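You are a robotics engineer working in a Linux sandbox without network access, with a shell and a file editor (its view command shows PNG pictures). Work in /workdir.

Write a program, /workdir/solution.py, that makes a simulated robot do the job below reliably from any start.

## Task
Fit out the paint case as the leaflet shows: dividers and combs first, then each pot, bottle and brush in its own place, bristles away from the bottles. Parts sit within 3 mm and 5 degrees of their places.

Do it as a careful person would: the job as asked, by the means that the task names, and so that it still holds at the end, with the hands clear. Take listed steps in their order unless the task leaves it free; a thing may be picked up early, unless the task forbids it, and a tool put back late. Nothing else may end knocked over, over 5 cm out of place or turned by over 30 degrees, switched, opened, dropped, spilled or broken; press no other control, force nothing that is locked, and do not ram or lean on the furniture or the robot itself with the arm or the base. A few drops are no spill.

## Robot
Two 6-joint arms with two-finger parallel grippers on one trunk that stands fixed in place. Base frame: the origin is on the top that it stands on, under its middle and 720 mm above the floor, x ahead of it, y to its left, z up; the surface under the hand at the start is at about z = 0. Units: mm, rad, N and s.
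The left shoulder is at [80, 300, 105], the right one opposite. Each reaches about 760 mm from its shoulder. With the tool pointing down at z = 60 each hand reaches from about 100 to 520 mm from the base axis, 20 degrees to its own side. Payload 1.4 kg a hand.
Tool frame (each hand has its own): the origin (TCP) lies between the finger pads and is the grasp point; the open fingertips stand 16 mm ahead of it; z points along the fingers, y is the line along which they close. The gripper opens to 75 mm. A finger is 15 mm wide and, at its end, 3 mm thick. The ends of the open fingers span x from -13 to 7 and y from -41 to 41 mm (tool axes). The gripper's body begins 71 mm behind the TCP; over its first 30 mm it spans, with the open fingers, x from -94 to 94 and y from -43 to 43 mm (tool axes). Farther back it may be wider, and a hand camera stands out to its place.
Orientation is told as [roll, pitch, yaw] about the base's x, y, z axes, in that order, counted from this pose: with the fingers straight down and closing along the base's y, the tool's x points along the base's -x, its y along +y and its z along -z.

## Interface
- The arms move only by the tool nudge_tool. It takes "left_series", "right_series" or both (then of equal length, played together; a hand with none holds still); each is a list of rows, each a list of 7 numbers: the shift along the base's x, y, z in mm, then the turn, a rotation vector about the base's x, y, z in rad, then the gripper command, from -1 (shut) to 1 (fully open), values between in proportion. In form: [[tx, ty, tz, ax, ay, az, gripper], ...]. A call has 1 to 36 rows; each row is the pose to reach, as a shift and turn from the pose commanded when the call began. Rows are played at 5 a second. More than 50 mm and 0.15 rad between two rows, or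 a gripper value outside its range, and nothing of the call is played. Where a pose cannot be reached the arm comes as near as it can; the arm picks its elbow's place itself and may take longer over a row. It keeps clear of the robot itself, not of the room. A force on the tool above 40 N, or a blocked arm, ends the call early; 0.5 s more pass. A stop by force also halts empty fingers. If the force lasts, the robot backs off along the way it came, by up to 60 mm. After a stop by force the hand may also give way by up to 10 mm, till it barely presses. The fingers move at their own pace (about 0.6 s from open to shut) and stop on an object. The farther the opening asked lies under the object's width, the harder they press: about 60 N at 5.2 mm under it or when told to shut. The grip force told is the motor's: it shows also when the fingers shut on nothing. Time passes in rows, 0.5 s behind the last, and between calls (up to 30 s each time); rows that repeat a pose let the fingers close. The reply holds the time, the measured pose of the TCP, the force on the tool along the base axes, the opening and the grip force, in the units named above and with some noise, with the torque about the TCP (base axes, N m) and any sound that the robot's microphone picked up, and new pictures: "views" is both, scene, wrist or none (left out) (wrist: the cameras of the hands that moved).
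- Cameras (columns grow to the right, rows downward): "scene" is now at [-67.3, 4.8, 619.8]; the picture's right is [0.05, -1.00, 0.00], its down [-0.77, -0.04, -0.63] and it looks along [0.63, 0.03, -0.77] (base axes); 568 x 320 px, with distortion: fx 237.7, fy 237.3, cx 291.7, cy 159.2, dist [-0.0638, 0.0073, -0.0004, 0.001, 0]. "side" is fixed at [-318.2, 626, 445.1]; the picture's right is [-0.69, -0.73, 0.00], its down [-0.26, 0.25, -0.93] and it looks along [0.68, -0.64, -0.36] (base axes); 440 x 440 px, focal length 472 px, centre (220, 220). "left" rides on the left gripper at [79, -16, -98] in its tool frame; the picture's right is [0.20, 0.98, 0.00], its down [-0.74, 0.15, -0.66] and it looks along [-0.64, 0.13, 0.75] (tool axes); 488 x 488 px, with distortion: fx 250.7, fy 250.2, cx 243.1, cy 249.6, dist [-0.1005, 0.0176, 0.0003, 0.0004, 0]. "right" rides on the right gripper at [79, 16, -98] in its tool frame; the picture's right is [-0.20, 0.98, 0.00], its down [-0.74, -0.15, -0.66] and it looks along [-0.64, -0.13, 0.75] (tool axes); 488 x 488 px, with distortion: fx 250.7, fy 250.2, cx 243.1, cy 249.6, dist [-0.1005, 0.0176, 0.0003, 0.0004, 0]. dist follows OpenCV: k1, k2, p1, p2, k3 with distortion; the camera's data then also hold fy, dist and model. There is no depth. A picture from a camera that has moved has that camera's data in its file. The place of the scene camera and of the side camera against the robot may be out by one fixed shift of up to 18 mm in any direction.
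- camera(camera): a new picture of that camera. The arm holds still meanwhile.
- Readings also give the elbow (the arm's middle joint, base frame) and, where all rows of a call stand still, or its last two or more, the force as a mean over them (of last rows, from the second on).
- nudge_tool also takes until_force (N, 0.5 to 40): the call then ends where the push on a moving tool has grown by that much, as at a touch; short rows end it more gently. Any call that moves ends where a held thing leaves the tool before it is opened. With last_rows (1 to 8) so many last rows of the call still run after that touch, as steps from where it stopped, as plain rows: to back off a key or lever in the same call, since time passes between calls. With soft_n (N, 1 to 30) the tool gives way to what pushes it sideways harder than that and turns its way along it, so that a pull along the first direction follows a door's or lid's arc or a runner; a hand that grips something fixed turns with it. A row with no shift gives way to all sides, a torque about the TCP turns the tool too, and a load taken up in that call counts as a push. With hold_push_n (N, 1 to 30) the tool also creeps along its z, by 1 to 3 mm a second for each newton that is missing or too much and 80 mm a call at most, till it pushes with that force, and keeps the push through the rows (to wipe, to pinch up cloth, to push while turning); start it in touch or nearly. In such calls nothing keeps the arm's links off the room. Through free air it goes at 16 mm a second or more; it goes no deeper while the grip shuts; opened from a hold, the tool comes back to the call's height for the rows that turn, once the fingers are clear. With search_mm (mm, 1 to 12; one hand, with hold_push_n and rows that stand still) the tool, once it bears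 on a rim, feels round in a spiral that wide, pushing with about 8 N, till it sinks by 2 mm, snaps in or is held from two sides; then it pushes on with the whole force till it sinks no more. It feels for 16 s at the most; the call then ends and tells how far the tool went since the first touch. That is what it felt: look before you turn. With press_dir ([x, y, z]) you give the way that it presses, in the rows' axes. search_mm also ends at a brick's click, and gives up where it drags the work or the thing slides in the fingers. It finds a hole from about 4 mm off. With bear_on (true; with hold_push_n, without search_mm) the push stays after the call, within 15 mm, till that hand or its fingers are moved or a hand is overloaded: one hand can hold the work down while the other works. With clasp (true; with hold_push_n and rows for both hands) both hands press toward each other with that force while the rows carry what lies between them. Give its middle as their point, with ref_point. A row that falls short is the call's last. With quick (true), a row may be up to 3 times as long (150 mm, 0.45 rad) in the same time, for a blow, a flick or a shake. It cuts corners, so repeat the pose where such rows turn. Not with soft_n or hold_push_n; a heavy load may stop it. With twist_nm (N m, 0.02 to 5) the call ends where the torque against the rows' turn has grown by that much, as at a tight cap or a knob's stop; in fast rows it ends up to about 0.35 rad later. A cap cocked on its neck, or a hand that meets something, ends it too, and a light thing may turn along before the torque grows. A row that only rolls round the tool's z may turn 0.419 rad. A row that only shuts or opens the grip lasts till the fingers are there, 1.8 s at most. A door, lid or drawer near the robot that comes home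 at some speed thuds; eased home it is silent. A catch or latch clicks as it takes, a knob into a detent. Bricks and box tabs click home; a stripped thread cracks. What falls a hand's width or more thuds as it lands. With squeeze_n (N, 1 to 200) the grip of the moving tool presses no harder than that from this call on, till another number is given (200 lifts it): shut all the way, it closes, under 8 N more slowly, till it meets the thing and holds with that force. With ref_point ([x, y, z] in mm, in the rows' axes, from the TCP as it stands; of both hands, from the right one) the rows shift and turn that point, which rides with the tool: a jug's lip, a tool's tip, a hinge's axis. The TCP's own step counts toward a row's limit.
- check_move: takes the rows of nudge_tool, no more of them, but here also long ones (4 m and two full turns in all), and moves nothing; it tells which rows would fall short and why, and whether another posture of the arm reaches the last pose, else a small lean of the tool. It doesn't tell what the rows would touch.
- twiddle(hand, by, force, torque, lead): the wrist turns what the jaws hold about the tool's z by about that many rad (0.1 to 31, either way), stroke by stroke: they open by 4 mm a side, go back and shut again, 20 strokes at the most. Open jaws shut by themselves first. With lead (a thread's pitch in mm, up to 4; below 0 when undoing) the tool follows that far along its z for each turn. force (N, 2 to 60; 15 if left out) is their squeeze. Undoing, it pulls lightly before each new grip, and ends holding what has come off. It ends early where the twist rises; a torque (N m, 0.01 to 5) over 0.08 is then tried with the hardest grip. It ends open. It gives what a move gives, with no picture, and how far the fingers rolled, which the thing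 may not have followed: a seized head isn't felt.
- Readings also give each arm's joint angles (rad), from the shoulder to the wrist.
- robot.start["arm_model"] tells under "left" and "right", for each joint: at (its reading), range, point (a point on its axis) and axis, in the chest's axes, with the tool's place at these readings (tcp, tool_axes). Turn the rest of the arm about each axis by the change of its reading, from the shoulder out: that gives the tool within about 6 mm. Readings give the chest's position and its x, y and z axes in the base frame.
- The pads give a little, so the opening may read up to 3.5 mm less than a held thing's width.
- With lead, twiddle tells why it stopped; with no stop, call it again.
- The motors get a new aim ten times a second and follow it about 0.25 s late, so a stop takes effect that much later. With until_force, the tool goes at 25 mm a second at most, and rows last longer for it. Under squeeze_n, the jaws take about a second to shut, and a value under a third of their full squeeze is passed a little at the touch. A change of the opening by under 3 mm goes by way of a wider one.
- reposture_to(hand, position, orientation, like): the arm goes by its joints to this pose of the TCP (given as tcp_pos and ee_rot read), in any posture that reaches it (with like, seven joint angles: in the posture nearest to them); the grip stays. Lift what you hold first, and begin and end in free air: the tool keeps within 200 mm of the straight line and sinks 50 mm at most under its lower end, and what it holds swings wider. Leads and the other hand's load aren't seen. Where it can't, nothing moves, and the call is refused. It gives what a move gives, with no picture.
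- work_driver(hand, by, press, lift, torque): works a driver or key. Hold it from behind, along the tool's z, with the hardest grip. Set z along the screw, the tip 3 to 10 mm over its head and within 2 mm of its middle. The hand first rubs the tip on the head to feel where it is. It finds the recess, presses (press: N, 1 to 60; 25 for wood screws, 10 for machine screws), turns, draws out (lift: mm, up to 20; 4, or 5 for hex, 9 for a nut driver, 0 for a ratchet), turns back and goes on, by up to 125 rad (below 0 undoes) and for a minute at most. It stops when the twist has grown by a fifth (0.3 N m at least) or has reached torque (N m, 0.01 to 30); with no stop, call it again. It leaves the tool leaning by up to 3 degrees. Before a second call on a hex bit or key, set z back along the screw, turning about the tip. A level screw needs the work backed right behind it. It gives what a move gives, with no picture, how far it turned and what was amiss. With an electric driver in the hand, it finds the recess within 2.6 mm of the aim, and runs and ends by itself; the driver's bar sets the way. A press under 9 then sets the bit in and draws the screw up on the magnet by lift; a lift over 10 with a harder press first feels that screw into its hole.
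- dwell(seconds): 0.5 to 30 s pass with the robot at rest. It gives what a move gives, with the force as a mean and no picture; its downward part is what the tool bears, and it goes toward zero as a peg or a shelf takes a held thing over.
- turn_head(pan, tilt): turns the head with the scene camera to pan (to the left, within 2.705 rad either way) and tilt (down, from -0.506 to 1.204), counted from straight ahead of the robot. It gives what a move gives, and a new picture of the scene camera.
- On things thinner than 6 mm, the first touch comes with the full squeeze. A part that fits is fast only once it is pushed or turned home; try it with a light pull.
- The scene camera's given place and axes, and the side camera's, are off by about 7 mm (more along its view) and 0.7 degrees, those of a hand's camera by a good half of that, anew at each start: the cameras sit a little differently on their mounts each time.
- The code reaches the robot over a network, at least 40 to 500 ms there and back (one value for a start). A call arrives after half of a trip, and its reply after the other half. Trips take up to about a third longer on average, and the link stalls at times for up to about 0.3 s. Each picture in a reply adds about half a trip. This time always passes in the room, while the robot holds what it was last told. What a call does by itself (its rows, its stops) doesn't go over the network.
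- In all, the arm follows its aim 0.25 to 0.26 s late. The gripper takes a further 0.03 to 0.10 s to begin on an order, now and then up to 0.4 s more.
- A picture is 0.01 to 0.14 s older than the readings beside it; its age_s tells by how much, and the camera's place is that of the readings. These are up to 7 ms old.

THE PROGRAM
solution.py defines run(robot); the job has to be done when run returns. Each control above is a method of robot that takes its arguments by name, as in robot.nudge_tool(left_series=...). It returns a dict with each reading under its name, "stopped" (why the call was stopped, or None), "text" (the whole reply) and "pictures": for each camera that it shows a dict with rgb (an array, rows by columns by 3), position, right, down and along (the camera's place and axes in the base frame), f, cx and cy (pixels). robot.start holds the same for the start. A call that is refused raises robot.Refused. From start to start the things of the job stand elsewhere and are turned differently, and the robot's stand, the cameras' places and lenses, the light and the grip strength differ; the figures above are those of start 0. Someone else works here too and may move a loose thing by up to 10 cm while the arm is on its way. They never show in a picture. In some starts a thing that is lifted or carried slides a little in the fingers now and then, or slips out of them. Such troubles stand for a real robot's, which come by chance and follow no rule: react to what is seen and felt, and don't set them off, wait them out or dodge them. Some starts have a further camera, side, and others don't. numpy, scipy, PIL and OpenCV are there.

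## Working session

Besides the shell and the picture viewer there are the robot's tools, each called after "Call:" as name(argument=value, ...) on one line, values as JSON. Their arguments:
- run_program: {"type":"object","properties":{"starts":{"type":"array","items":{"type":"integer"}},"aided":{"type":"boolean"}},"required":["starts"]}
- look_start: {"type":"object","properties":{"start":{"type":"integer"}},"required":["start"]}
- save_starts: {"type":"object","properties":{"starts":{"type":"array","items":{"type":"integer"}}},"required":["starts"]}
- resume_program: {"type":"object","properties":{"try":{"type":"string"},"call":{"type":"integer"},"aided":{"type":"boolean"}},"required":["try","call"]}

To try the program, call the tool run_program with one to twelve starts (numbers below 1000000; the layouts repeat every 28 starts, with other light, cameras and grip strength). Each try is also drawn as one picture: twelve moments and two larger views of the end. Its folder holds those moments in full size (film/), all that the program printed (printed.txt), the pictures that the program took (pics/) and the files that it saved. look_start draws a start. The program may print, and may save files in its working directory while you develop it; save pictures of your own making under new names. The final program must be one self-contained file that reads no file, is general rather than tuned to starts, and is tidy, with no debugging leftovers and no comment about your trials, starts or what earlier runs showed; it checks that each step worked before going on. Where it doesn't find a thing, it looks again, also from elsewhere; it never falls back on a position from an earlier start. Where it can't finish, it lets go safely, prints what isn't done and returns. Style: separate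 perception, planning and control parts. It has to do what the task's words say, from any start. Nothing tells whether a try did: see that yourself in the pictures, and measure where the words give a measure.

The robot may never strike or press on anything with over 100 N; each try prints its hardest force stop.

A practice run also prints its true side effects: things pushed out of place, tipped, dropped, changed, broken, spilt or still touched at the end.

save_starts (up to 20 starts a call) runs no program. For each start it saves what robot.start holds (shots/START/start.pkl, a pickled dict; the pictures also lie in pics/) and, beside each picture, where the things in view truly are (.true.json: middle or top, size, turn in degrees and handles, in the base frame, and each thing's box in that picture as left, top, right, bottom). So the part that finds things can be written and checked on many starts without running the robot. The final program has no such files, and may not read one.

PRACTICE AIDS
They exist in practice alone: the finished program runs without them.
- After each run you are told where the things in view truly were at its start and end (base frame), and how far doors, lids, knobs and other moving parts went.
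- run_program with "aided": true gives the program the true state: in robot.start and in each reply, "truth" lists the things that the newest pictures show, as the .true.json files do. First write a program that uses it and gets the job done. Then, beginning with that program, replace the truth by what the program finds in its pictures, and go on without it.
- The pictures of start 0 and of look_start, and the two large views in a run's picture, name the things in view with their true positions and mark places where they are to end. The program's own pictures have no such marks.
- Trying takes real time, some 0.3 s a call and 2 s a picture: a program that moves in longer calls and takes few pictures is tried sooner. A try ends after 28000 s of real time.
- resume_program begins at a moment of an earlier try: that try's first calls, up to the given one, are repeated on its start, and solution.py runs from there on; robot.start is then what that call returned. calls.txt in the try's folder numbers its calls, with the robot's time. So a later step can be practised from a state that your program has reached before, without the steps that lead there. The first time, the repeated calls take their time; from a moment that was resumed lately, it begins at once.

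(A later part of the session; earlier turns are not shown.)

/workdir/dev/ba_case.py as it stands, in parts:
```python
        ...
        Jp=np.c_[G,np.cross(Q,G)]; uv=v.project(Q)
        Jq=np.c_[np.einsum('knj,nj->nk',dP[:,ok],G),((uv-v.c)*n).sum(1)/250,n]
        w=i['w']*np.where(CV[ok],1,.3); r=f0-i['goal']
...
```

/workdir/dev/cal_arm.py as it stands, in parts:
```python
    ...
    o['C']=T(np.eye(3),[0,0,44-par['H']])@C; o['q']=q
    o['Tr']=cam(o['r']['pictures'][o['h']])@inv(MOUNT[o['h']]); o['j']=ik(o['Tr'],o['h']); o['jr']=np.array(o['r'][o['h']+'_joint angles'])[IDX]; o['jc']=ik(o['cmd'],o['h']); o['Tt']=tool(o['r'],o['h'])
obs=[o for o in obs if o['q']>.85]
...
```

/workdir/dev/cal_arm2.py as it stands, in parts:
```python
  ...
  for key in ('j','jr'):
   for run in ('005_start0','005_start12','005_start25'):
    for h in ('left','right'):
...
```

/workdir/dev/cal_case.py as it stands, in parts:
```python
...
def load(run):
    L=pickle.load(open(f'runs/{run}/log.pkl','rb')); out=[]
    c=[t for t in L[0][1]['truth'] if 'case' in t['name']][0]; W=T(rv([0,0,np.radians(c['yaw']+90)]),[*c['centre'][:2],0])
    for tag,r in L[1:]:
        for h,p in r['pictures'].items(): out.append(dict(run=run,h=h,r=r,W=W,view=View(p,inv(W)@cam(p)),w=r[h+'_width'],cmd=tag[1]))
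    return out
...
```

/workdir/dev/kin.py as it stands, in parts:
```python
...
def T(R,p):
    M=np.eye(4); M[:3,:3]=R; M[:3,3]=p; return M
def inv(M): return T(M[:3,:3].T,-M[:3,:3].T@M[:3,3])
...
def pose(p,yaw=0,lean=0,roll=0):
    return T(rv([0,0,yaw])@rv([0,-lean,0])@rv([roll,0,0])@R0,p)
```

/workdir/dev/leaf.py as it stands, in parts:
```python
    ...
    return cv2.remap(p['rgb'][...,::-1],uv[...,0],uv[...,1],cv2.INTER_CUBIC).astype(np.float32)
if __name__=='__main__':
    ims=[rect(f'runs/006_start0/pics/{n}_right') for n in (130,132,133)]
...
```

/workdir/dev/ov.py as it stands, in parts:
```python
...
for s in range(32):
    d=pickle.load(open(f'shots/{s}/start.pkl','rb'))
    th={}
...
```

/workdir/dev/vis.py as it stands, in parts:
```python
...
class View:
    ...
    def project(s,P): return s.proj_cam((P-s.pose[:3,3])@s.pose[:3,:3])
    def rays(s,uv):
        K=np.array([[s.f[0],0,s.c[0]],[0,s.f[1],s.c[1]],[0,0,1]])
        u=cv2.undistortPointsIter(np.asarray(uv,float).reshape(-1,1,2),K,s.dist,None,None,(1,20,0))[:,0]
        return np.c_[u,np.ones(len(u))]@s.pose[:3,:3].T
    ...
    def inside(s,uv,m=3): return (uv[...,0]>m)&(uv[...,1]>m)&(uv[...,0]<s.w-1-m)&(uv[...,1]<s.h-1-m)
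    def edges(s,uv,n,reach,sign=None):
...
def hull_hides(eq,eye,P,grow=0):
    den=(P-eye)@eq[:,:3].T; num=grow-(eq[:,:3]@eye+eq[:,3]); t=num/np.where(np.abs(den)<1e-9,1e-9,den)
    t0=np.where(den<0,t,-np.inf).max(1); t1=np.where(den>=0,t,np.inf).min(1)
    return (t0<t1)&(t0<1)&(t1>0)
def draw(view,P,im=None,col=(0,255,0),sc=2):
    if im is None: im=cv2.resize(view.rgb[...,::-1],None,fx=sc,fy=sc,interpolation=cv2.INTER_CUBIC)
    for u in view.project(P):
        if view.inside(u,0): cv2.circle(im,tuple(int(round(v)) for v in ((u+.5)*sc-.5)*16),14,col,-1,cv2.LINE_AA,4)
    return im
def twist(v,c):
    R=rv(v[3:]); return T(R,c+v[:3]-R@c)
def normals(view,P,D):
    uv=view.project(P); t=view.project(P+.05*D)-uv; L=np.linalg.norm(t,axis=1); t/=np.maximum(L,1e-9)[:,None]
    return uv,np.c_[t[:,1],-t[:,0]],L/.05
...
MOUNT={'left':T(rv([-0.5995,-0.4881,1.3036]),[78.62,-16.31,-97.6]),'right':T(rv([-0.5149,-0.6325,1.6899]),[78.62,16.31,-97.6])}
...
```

View /workdir/v/a.png

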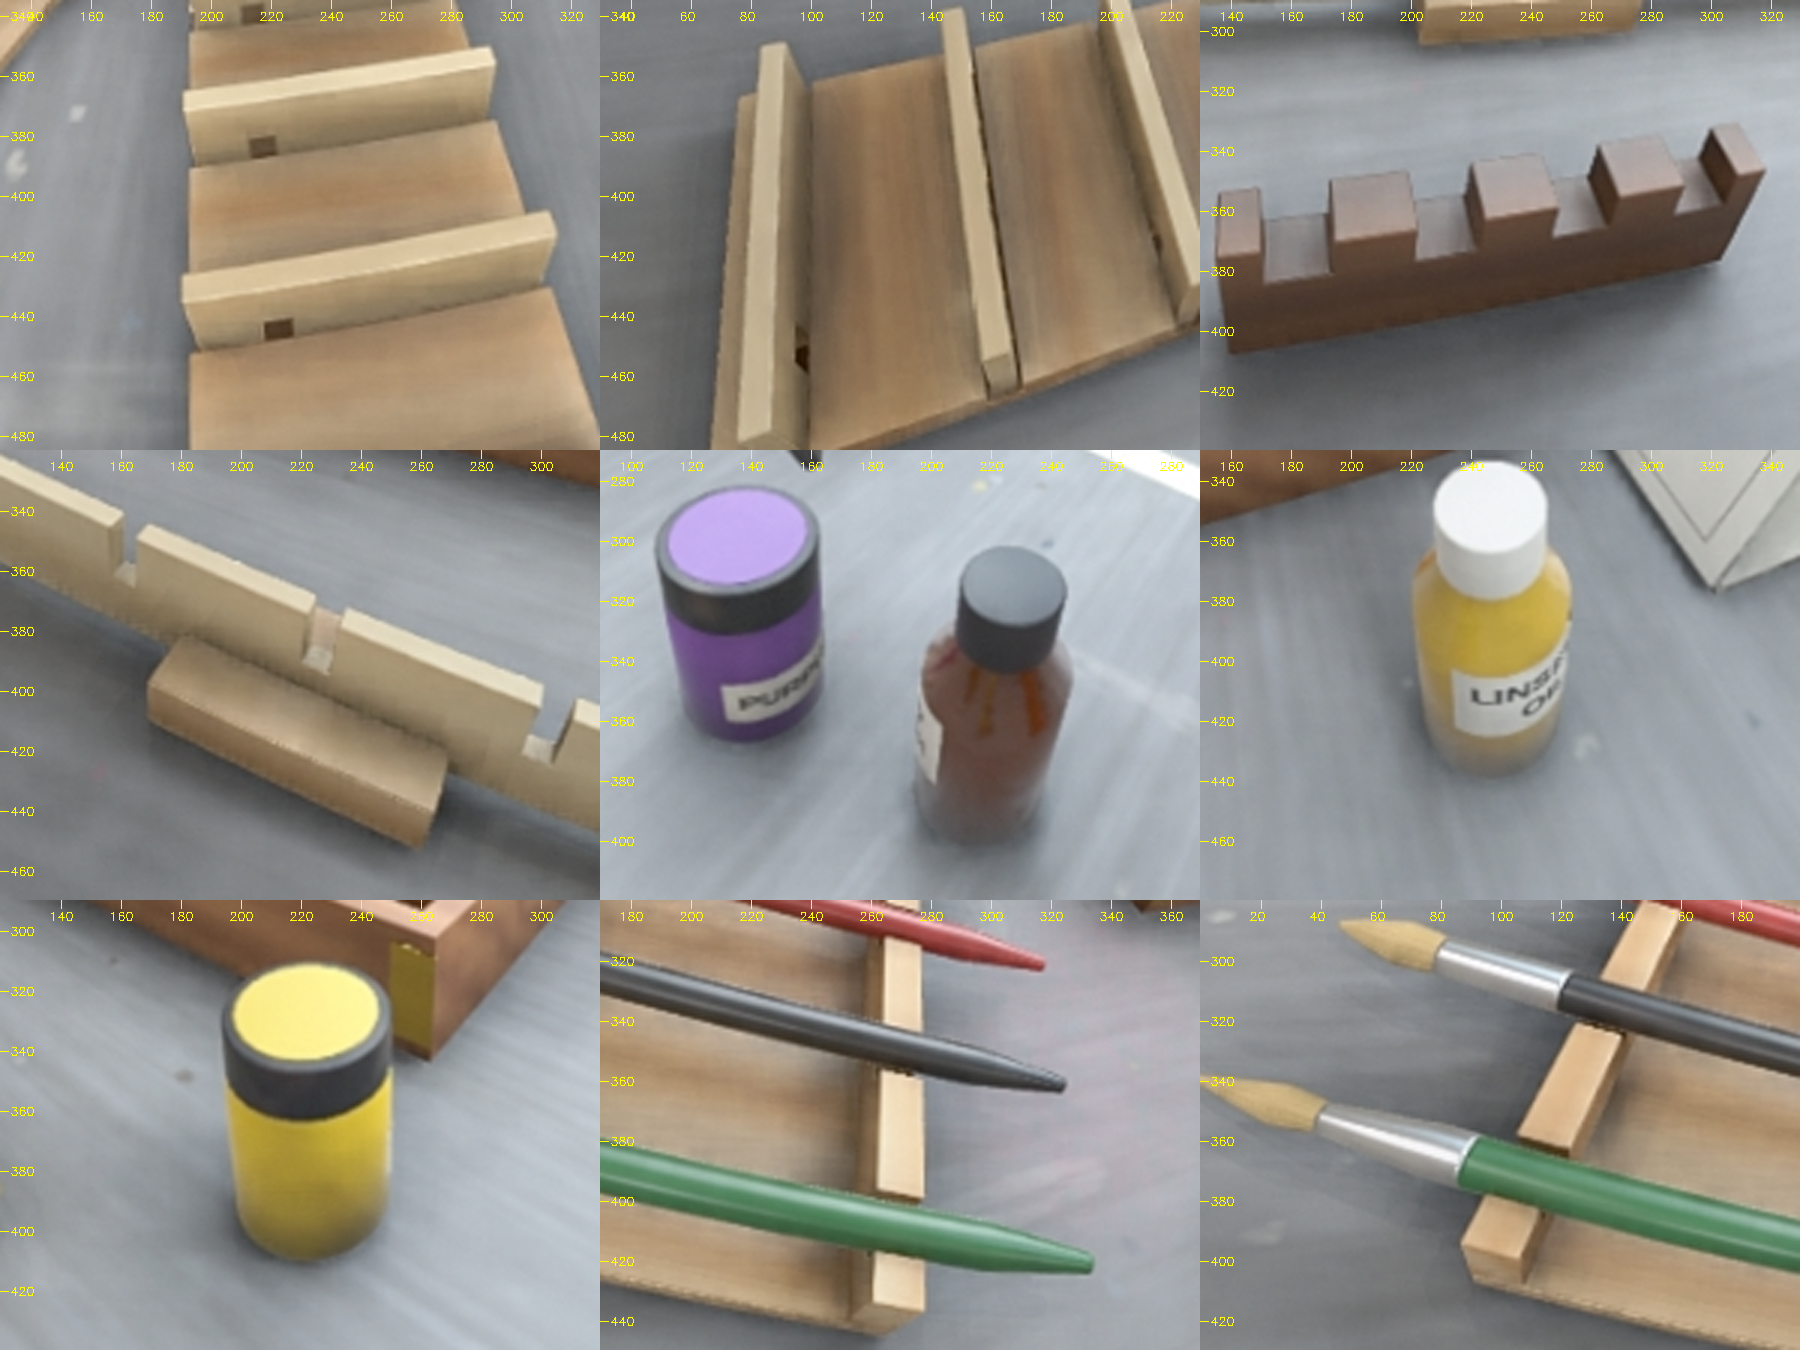

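```bash
cd /workdir; cat > dev/cal_finger.py <<'E'
import sys; sys.path.insert(0,'dev')
from vis import *
import pickle
np.set_printoptions(precision=2,suppress=True,linewidth=200)
# stations: z, xnear_in, y_in(near), xnear_out, t_near, xfar, t_far
F0=np.array([[16,5.5,0,5.5,2.2,-3,2.0],[13,7,0,7,3.0,-6,2.6],[-12,7.5,0,7,8,-26,6],[-49,8,0,6.5,24.5,-55,18],[-60,8,0,6.5,24.5,-60,18]],float)
def verts(F,sg,w):
    return np.array([[(xi,sg*(w/2+yi),z),(xo,sg*(w/2+t),z),(xf,sg*(w/2+tf),z),(xf,sg*w/2,z)] for z,xi,yi,xo,t,xf,tf in F])
NS=(2,10,16,4)
def samples(F,w):
    P=[];D=[]
    for sg in (-1,1):
        V=verts(F,sg,w)
        for i,n in enumerate(NS):
            for j in range(4):
                a,b=V[i,j],V[i+1,j]; P.append(a+(b-a)*((np.arange(n)+.5)/n)[:,None]); D.append(np.tile((b-a)/np.linalg.norm(b-a),(n,1)))
        for j in range(4):
            a,b=V[0,j],V[0,(j+1)%4]; P.append(a+(b-a)*np.array([[.4],[.6]])); D.append(np.tile((b-a)/np.linalg.norm(b-a),(2,1)))
    return np.vstack(P),np.vstack(D)
def hulls(F,w):
    return [ConvexHull(verts(F,sg,w)[i:i+2].reshape(-1,3)).equations for sg in (-1,1) for i in range(len(F)-1)]+[ConvexHull([(x,y,z) for x in (-60,8) for y in (-62,62) for z in (-58,-130)]).equations]
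def silhouette(v,F,w):
    P,D=samples(F,w); uv,n,_=normals(v,P,D); eye=v.pose[:3,3]; H=hulls(F,w); hit=[]
    for s in (-.4,.4,-4,4):
        far=eye+v.rays(uv+s*n)*400; hit.append(np.any([hull_hides(e,eye,far) for e in H],0))
    ok=(hit[0]!=hit[1])&np.where(hit[0],~hit[3],~hit[2])&v.inside(uv)
    return ok,np.where(hit[0],1.,-1.)
if __name__=='__main__':
    G={}
    for run in ('005_start0','005_start12','005_start25'):
        for tag,r in pickle.load(open(f'runs/{run}/log.pkl','rb'))[1:]:
            for h,p in r['pictures'].items():
                w=r[h+'_width']; w=min((0,18.75,37.5,56.25,75),key=lambda x:abs(x-w)) if len(sys.argv)>1 else w
                G.setdefault((run,h),[]).append((View(p,MOUNT[h]),w))
    for s in range(32):
        r=pickle.load(open(f'shots/{s}/start.pkl','rb'))
        for h in ('left','right'): G[(s,h)]=[(View(r['pictures'][h],MOUNT[h]),75.)]
    X={k:np.zeros(6) for k in G}; F=F0.copy(); free=np.ones(F.shape,bool); free[4]=False; free[:2,2]=False
    sigF=np.ones(F.shape)*2; sigF[:,5]=5; L=np.diag(1/np.array([2.5]*3+[.005]*3)**2)
    for it,reach in enumerate((14,12,10,8,6,5,4,3,3,2.5,2,2,2,2)):
        m=free.sum(); H=np.diag(1/sigF[free]**2); b=H@(F-F0)[free]; keep={}; qs=[]
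        for k,vs in G.items():
            A=L.copy(); a=L@X[k]; B=np.zeros((6,m)); C=np.zeros((m,m)); c=np.zeros(m); q=[]
            for v,w in vs:
                v.pose=twist(X[k],MOUNT[k[1]][:3,3])@MOUNT[k[1]]
                ok,sign=silhouette(v,F,w); P,D=samples(F,w); dP=[]
                for i,j in zip(*np.nonzero(free)):
                    E=F.copy(); E[i,j]+=1; dP.append((samples(E,w)[0]-P)[ok])
                P=P[ok]; uv,n,_=normals(v,P,D[ok]); off,st=v.edges(uv,n,reach,sign[ok])
                f=lambda Q:(v.project(Q)*n).sum(1); g=np.array([(f(P+e*.01)-f(P))/.01 for e in np.eye(3)]).T
                Jp=-np.c_[g,np.cross(P-v.pose[:3,3],g)]; Jq=np.einsum('knj,nj->nk',np.array(dP),g); r=-off
                W=st/(st+5)/(1+(r/max(.5,reach*.35))**2)**2/len(vs)**.5*2; q.append(np.mean((np.abs(r)<.7)&(st>0)))
                A+=(Jp.T*W)@Jp; a+=(Jp.T*W)@r; B+=(Jp.T*W)@Jq; C+=(Jq.T*W)@Jq; c+=(Jq.T*W)@r
            Ai=np.linalg.inv(A); H+=C-B.T@Ai@B; b+=c-B.T@Ai@a; keep[k]=(Ai,a,B); qs.append(np.mean(q))
        d=-np.linalg.solve(H,b)*(it>=2); F[free]+=d; F[4,1:5]=F[3,1:5]
        for k,(Ai,a,B) in keep.items(): X[k]=X[k]-Ai@(a+B@d)
        print(reach,np.median(qs),np.min(qs),flush=True)
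    print(F); A=np.array(list(X.values()))*[1,1,1,57.3,57.3,57.3]; print(A[:6]); print(A[6::2].mean(0),A[7::2].mean(0),A[6:].std(0),np.abs(A).max(0)); print(np.array(qs))
    pickle.dump((F,X),open('dev/finger.pkl','wb'))
    ims=[]
    for v,w in [G[('005_start0','left')][i] for i in (4,2)]+[G[('005_start12','right')][i] for i in (4,3)]:
        ok,_=silhouette(v,F,w); ims.append(draw(v,samples(F,w)[0][ok],sc=2)[360:780,:])
    cv2.imwrite('v/a.png',np.vstack([np.hstack(ims[:2]),np.hstack(ims[2:])]))
E
time python3 dev/cal_finger.py nom
```

```text
14 0.08130835511749834 0.0
12 0.46936576354679804 0.045454545454545456
10 0.5770843036795529 0.09821428571428571
8 0.769633759492454 0.16346153846153846
6 0.8144553644553645 0.19636811571834087
5 0.845162553858206 0.19488056130280612
4 0.8660714285714286 0.23231867839463724
3 0.8728722258134023 0.24841382610400384
3 0.8771929824561403 0.2586936494849759
2.5 0.8849557522123894 0.2744944599491632
2 0.8874437781109445 0.27948682896683164
2 0.8938053097345132 0.28362085363533934
2 0.8951945080091533 0.28682805930114547
2 0.8938053097345132 0.2854879713614286
[[ 15.28   5.54   0.     6.68   1.84  -3.58   2.  ]
 [ 11.77   8.46   0.     7.37   2.38  -8.55   2.6 ]
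 [-13.2    8.24   0.77   7.77   6.51 -27.01   6.  ]
 [-54.93   7.75   2.89   8.2   23.42 -55.89  18.  ]
 [-60.     7.75   2.89   8.2   23.42 -60.    18.  ]]
[[-3.97  1.91  4.48  0.26 -0.28 -0.  ]
 [-0.46 -2.5   5.93  0.61 -0.17 -0.19]
 [ 3.85 -0.62 -3.22  0.19  0.43  0.24]
 [-4.67 -3.05  8.82 -0.31  0.   -0.26]
 [-1.53 -0.37  0.55  0.28 -0.22  0.24]
 [ 3.77  2.06 -5.47 -0.8   0.56 -0.46]]
[-0.64 -0.01  0.46  0.05 -0.02 -0.03] [ 0.57 -0.15 -0.36 -0.22  0.02  0.04] [3.15 1.88 4.44 0.24 0.18 0.13] [ 7.99  4.49 11.14  0.8   0.56  0.46]
[0.56 0.29 0.54 0.57 0.58 0.55 0.91 0.93 0.78 0.93 0.85 0.93 0.9  0.81 0.86 0.95 0.7  0.92 0.88 0.93 0.82 0.92 0.9  0.81 0.84 0.93 0.88 0.41 0.92 0.8  0.91 0.9  0.9  0.93 0.86 0.9  0.88 0.94 0.88
 0.91 0.77 0.89 0.88 0.89 0.84 0.9  0.8  0.91 0.87 0.89 0.88 0.89 0.93 0.9  0.91 0.93 0.9  0.89 0.91 0.92 0.92 0.83 0.92 0.91 0.79 0.91 0.84 0.92 0.91 0.79]
real	2m28.455s
user	2m26.569s
sys	0m1.431s
```

View /workdir/v/a.png

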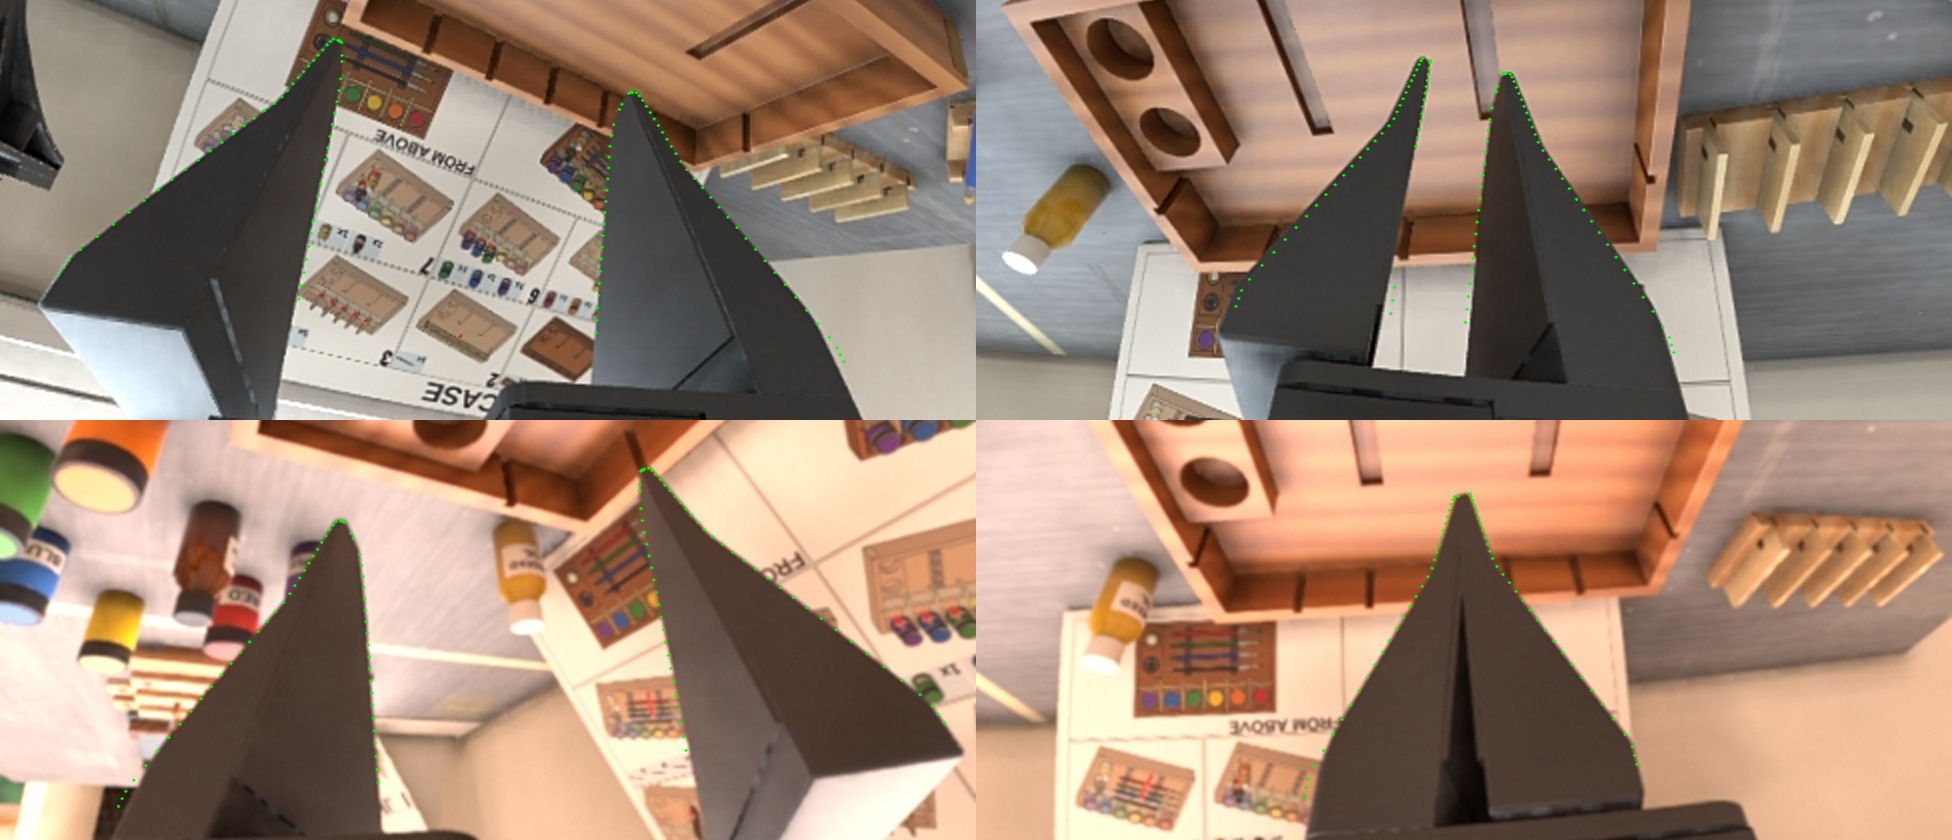

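```bash
cd /workdir; ls -la . dev runs v | head -120
```

```text
.:
total 44
drwxr-xr-x  8 agent agent 4096 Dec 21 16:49 .
drwxr-xr-x 22 root  root  4096 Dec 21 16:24 ..
drwxr-xr-x  2 agent agent 4096 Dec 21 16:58 dev
drwxr-xr-x  2 agent agent 4096 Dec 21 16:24 pics
drwxr-xr-x  8 agent agent 4096 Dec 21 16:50 runs
drwxr-xr-x 34 agent agent 4096 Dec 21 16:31 shots
-rw-r--r--  1 agent agent 5494 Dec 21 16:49 solution.py
drwxr-xr-x  3 agent agent 4096 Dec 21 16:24 start0
drwxr-xr-x  2 agent agent 4096 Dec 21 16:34 v

dev:
total 3284
drwxr-xr-x 2 agent agent    4096 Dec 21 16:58 .
drwxr-xr-x 8 agent agent    4096 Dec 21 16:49 ..
-rw-r--r-- 1 agent agent  113515 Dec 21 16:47 armobs.pkl
-rw-r--r-- 1 agent agent    1613 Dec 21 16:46 ba_case.py
-rw-r--r-- 1 agent agent    1121 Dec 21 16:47 cal_arm.py
-rw-r--r-- 1 agent agent    2502 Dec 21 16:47 cal_arm2.py
-rw-r--r-- 1 agent agent    3923 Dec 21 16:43 cal_case.py
-rw-r--r-- 1 agent agent    4147 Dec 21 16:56 cal_finger.py
-rw-r--r-- 1 agent agent    1272 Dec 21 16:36 exp_base.py
-rw-r--r-- 1 agent agent    6398 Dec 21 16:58 finger.pkl
-rw-r--r-- 1 agent agent    2321 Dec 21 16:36 kin.py
-rw-r--r-- 1 agent agent 3124928 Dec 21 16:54 leaf.npy
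-rw-r--r-- 1 agent agent    2093 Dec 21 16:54 leaf.py
-rw-r--r-- 1 agent agent     650 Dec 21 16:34 mont.py
-rw-r--r-- 1 agent agent    1014 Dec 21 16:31 ov.py
-rw-r--r-- 1 agent agent   21242 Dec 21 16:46 poses0.pkl
-rw-r--r-- 1 agent agent   24308 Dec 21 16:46 poses1.pkl
-rw-r--r-- 1 agent agent    5973 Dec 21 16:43 vis.py
-rw-r--r-- 1 agent agent     678 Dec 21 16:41 zoom.py

runs:
total 32
drwxr-xr-x 8 agent agent 4096 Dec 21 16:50 .
drwxr-xr-x 8 agent agent 4096 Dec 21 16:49 ..
drwxr-xr-x 3 agent agent 4096 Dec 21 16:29 002_start1
drwxr-xr-x 4 agent agent 4096 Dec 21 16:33 004_start0
drwxr-xr-x 4 agent agent 4096 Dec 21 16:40 005_start0
drwxr-xr-x 4 agent agent 4096 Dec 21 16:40 005_start12
drwxr-xr-x 4 agent agent 4096 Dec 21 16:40 005_start25
drwxr-xr-x 4 agent agent 4096 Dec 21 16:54 006_start0

v:
total 22268
drwxr-xr-x 2 agent agent    4096 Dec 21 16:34 .
drwxr-xr-x 8 agent agent    4096 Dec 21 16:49 ..
-rw-r--r-- 1 agent agent 1965798 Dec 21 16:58 a.png
-rw-r--r-- 1 agent agent 2792910 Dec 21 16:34 b.png
-rw-r--r-- 1 agent agent 4539044 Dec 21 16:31 ov0.png
-rw-r--r-- 1 agent agent 4407108 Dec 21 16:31 ov1.png
-rw-r--r-- 1 agent agent 4577680 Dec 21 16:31 ov2.png
-rw-r--r-- 1 agent agent 4504077 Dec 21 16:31 ov3.png
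```

```bash
cd /workdir; cat dev/kin.py dev/exp_base.py dev/vis.py
```

```text
import numpy as np
from scipy.spatial.transform import Rotation as Rot
R0=np.diag([-1.,1,-1])
def rv(v):
    v=np.asarray(v,float); t=np.linalg.norm(v)
    if t<1e-12: return np.eye(3)
    k=v/t; K=np.array([[0,-k[2],k[1]],[k[2],0,-k[0]],[-k[1],k[0],0]])
    return np.eye(3)+np.sin(t)*K+(1-np.cos(t))*K@K
def T(R,p):
    M=np.eye(4); M[:3,:3]=R; M[:3,3]=p; return M
def inv(M): return T(M[:3,:3].T,-M[:3,:3].T@M[:3,3])
def tool(r,h): return T(Rot.from_euler('xyz',r[h+'_ee_rot']).as_matrix()@R0,r[h+'_tcp_pos'])
def cam(p):
    R=np.array([p['right'],p['down'],p['along']]).T; u,_,v=np.linalg.svd(R); return T(u@v,p['position'])
def logR(R): return Rot.from_matrix(R).as_rotvec()
IDX=[0,1,3,4,5,6]
class Arm:
    def __init__(s,m):
        s.q0=np.array(m['at'])[IDX]; s.pt=np.array(m['point'])[IDX]+[0,0,105]; s.ax=np.array(m['axis'])[IDX]
        s.ax/=np.linalg.norm(s.ax,axis=1)[:,None]
        u,_,v=np.linalg.svd(np.array(m['tool_axes']).T); s.T0=T(u@v,np.array(m['tcp'])+[0,0,105]); s.rng=np.array(m['range'])[IDX]
    def fk(s,q,full=False):
        M=np.eye(4); P=[];A=[]
        for i in range(6):
            P.append(M[:3,:3]@s.pt[i]+M[:3,3]); A.append(M[:3,:3]@s.ax[i])
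            R=rv(s.ax[i]*(q[i]-s.q0[i])); M=M@T(R,s.pt[i]-R@s.pt[i])
        M=M@s.T0
        return (M,np.array(P),np.array(A)) if full else M
MIR=np.diag([1.,-1,1,1])
def ik(M,h):
    if h=='right': M=MIR@M@MIR
    x,d,p=M[:3,0],M[:3,2],M[:3,3]
    W=p-166.3*d-44*x-[60,300,105]
    az=np.arctan2(W[1],W[0]); r=np.array([np.cos(az),np.sin(az),0]); t=np.array([-r[1],r[0],0])
    a=np.arctan2(d@r,d[2])%(2*np.pi)
    q5=np.arccos(np.clip(-d@t,-1,1))
    f=-np.cos(a)*r+np.sin(a)*np.array([0,0,1.])
    q6=np.arctan2(x@np.cross(d,f),-x@f)
    u=W@r-20-74*np.sin(a); v=W[2]-74*np.cos(a)
    L1,L2=264.,252.3; c=(u*u+v*v-L1*L1-L2*L2)/(2*L1*L2)
    if abs(c)>=1: return None
    e=np.arccos(c); q2=np.arctan2(u,v)-np.arctan2(L2*np.sin(e),L1+L2*np.cos(e)); q3=e+0.24
    return np.array([-az,q2,q3,a-q2-q3,q5,q6])
RNG=np.array([[-2.58309,3.01942],[-1.53589,2.05949],[0.3,3.05433],[-1.53589,1.53589],[0.03491,3.10669],[-2.05949,2.05949]])
def margin(M,h):
    q=ik(M,h)
    return -1 if q is None else min((q-RNG[:,0]).min(),(RNG[:,1]-q).min())
def pose(p,yaw=0,lean=0,roll=0):
    return T(rv([0,0,yaw])@rv([0,-lean,0])@rv([roll,0,0])@R0,p)
import pickle
LOG=[]
class A:
    def __init__(s,robot):
        s.r=robot; s.last=robot.start; s.g={'left':1,'right':1}
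        s.cmd={h:tool(s.last,h) for h in s.g}; LOG.append((None,robot.start))
    def rec(s,tag,r):
        s.last=r; LOG.append((tag,r)); return r
    def rows(s,h,Ms,views=None,g=None,**kw):
        if g is not None: s.g[h]=g
        C=s.cmd[h]
        rows=[list(M[:3,3]-C[:3,3])+list(logR(M[:3,:3]@C[:3,:3].T))+[s.g[h]] for M in Ms]
        kw[h+'_series']=[[float(v) for v in r] for r in rows]
        if views: kw['views']=views
        s.cmd[h]=Ms[-1]
        r=s.rec((h,Ms[-1]),s.r.nudge_tool(**kw))
        if 'out of reach' in r['text'] or r['stopped']: print('!!',r['stopped'],[l for l in r['text'].split('\n') if 'reach' in l])
        return r
    def move(s,h,M,views=None,g=None,hold=2,step=30,**kw):
        C=s.cmd[h]; d=M[:3,3]-C[:3,3]; w=logR(M[:3,:3]@C[:3,:3].T)
        n=int(max(np.linalg.norm(d)/step,np.linalg.norm(w)/0.12))+1
        Ms=[T(rv(w*k/n)@C[:3,:3],C[:3,3]+d*k/n) for k in range(1,n+1)]
        return s.rows(h,Ms+[Ms[-1]]*hold,views,g,**kw)
    def err(s,h):
        M=tool(s.last,h); C=s.cmd[h]
        return M[:3,3]-C[:3,3], logR(M[:3,:3]@C[:3,:3].T)
np.set_printoptions(precision=3,suppress=True,linewidth=200)
import numpy as np, cv2
from scipy.spatial import ConvexHull
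from kin import *
def app(M,P): return P@M[:3,:3].T+M[:3,3]
class View:
    def __init__(s,pic,pose=None):
        s.rgb=pic['rgb']; s.pose=cam(pic) if pose is None else pose
        s.f=np.array([pic['f'],pic.get('fy',pic['f'])]); s.c=np.array([pic['cx'],pic['cy']]); s.dist=np.array(pic.get('dist',np.zeros(5)),float)
        s.h,s.w=s.rgb.shape[:2]
        s.tone=cv2.GaussianBlur(np.sqrt(s.rgb.astype(np.float32)+8)*16,(0,0),0.6)
    def proj_cam(s,P):
        z=np.maximum(P[...,2],1e-3); x=P[...,0]/z; y=P[...,1]/z; r2=np.minimum(x*x+y*y,4); k1,k2,p1,p2=s.dist[:4]
        g=1+k1*r2+k2*r2*r2
        return np.stack([x*g+2*p1*x*y+p2*(r2+2*x*x),y*g+p1*(r2+2*y*y)+2*p2*x*y],-1)*s.f+s.c
    def project(s,P): return s.proj_cam((P-s.pose[:3,3])@s.pose[:3,:3])
    def rays(s,uv):
        K=np.array([[s.f[0],0,s.c[0]],[0,s.f[1],s.c[1]],[0,0,1]])
        u=cv2.undistortPointsIter(np.asarray(uv,float).reshape(-1,1,2),K,s.dist,None,None,(1,20,0))[:,0]
        return np.c_[u,np.ones(len(u))]@s.pose[:3,:3].T
    def onplane(s,uv,z):
        d=s.rays(uv); o=s.pose[:3,3]; return o+d*((z-o[2])/d[:,2])[:,None]
    def inside(s,uv,m=3): return (uv[...,0]>m)&(uv[...,1]>m)&(uv[...,0]<s.w-1-m)&(uv[...,1]<s.h-1-m)
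    def edges(s,uv,n,reach,sign=None):
        step=.5 if reach<=4 else 1.
        o=np.arange(-reach-2*step,reach+2.1*step,step); t=np.c_[-n[:,1],n[:,0]]; prof=0
        al=(-1.5,0,1.5)
        for a in al:
            q=(uv[:,None]+o[None,:,None]*n[:,None]+a*t[:,None]).astype(np.float32)
            prof=prof+cv2.remap(s.tone,q[...,0],q[...,1],cv2.INTER_CUBIC,borderMode=cv2.BORDER_REPLICATE)
        g=(prof[:,2:]-prof[:,:-2])/(2*step*len(al)); m=np.sqrt((g*g).mean(2)); o=o[1:-1]
        pk=(m[:,1:-1]>=m[:,:-2])&(m[:,1:-1]>m[:,2:])&(m[:,1:-1]>1.5)
        if sign is not None: pk&=g[:,1:-1].sum(2)*sign[:,None]>=0
        sc=pk*m[:,1:-1]/(m[:,1:-1]+5)*np.exp(-.5*(o[1:-1]/(.7*reach))**2)
        k=sc.argmax(1); i=np.arange(len(k)); a,b,c=m[i,k],m[i,k+1],m[i,k+2]
        return o[k+1]+step*.5*(a-c)/np.minimum(a-2*b+c,-1e-6)*pk[i,k], b*pk[i,k]
def box_edges(add,cut=()):
    add=np.array(add,float).reshape(-1,3,2); cut=np.array(cut,float).reshape(-1,3,2)
    g=[np.unique(np.r_[add[:,a].ravel(),cut[:,a].ravel()]) for a in range(3)]
    occ=np.zeros([len(x)+1 for x in g],bool)
    for B,v in ((add,True),(cut,False)):
        for b in B: occ[tuple(slice(*(np.searchsorted(g[a],b[a])+1)) for a in range(3))]=v
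    E=[]
    for a in range(3):
        b,c=(a+1)%3,(a+2)%3; o=occ.transpose(a,b,c)
        code=o[:,:-1,:-1]*1+o[:,1:,:-1]*2+o[:,:-1,1:]*4+o[:,1:,1:]*8
        for j,k in zip(*np.nonzero(np.isin(code,(1,2,4,8,7,11,13,14)).any(0))):
            run=code[:,j,k]; ch=np.flatnonzero(np.diff(run))
            for i0,i1 in zip(ch[:-1],ch[1:]):
                v=int(run[i1])
                if v not in (1,2,4,8,7,11,13,14): continue
                convex=v in (1,2,4,8); cell={1:(0,0),2:(1,0),4:(0,1),8:(1,1)}[v if convex else 15-v]
                p=np.zeros(3);q=np.zeros(3);n1=np.zeros(3);n2=np.zeros(3)
                p[a],q[a]=g[a][i0],g[a][i1]; p[b]=q[b]=g[b][j]; p[c]=q[c]=g[c][k]
                sg=1 if convex else -1; n1[b]=sg*(1-2*cell[0]); n2[c]=sg*(1-2*cell[1])
                E.append((p,q,n1,n2,convex))
    S=[]; left=occ.copy()
    while left.any():
        lo=np.array(np.unravel_index(left.argmax(),left.shape)); hi=lo+1
        for a in range(3):
            while True:
                h=hi.copy(); h[a]+=1
                if not occ[tuple(map(slice,lo,h))].all(): break
                hi=h
        left[tuple(map(slice,lo,hi))]=False; S.append([(g[a][lo[a]-1],g[a][hi[a]-1]) for a in range(3)])
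    return E,np.array(S)
def box_hides(S,eye,P,grow=-.05):
    d=P-eye; d=np.where(np.abs(d)<1e-9,1e-9,d)
    a=(S[None,:,:,0]-grow-eye)/d[:,None]; b=(S[None,:,:,1]+grow-eye)/d[:,None]
    t0=np.minimum(a,b).max(2); t1=np.maximum(a,b).min(2)
    return ((t0<t1)&(t0<1)&(t1>0)).any(1)
def hull_hides(eq,eye,P,grow=0):
    den=(P-eye)@eq[:,:3].T; num=grow-(eq[:,:3]@eye+eq[:,3]); t=num/np.where(np.abs(den)<1e-9,1e-9,den)
    t0=np.where(den<0,t,-np.inf).max(1); t1=np.where(den>=0,t,np.inf).min(1)
    return (t0<t1)&(t0<1)&(t1>0)
def draw(view,P,im=None,col=(0,255,0),sc=2):
    if im is None: im=cv2.resize(view.rgb[...,::-1],None,fx=sc,fy=sc,interpolation=cv2.INTER_CUBIC)
    for u in view.project(P):
        if view.inside(u,0): cv2.circle(im,tuple(int(round(v)) for v in ((u+.5)*sc-.5)*16),14,col,-1,cv2.LINE_AA,4)
    return im
def twist(v,c):
    R=rv(v[3:]); return T(R,c+v[:3]-R@c)
def normals(view,P,D):
    uv=view.project(P); t=view.project(P+.05*D)-uv; L=np.linalg.norm(t,axis=1); t/=np.maximum(L,1e-9)[:,None]
    return uv,np.c_[t[:,1],-t[:,0]],L/.05
def fit(view,P,D,c,sig,reaches=(10,6,4,2.5,2,2)):
    v=np.zeros(6); L=np.diag(1/np.array(sig,float)**2)
    for reach in reaches:
        M=twist(v,c); uv,n,_=normals(view,app(M,P),D@M[:3,:3].T)
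        off,st=view.edges(uv,n,reach); ok=(st>0)&view.inside(uv); goal=(uv*n).sum(1)+off
        res=lambda v:(view.project(app(twist(v,c),P))*n).sum(1)-goal
        J=np.array([(res(v+e)-res(v))/e.sum() for e in np.diag([.01]*3+[1e-4]*3)]).T; r0=res(v); dv=np.zeros(6)
        for k in range(6):
            r=r0+J@dv; s=max(.35,reach*(.5 if k<2 else .2)); w=ok*st/(st+5)/(1+(r/s)**2)**2
            dv=-np.linalg.solve((J.T*w)@J+L,(J.T*w)@r0+L@v)
        v=v+dv
    return twist(v,c),dict(goal=goal,n=n,w=w,r=r0+J@dv,st=st,ok=ok)
MOUNT={'left':T(rv([-0.5995,-0.4881,1.3036]),[78.62,-16.31,-97.6]),'right':T(rv([-0.5149,-0.6325,1.6899]),[78.62,16.31,-97.6])}
def finger_hulls(h,w):
    out=[]
    for sg in (-1,1):
        V=[(x,sg*(w/2+y),z) for z,x0,t in ((16,-4,3),(-12,-25,9),(-50,-50,25),(-72,-55,26)) for x in (x0,8) for y in (0,t)]
        out.append(ConvexHull(V).equations)
    out.append(ConvexHull([(x,y,z) for x in (-70,9) for y in (-48,48) for z in (-63,-130)]).equations)
    return out
```

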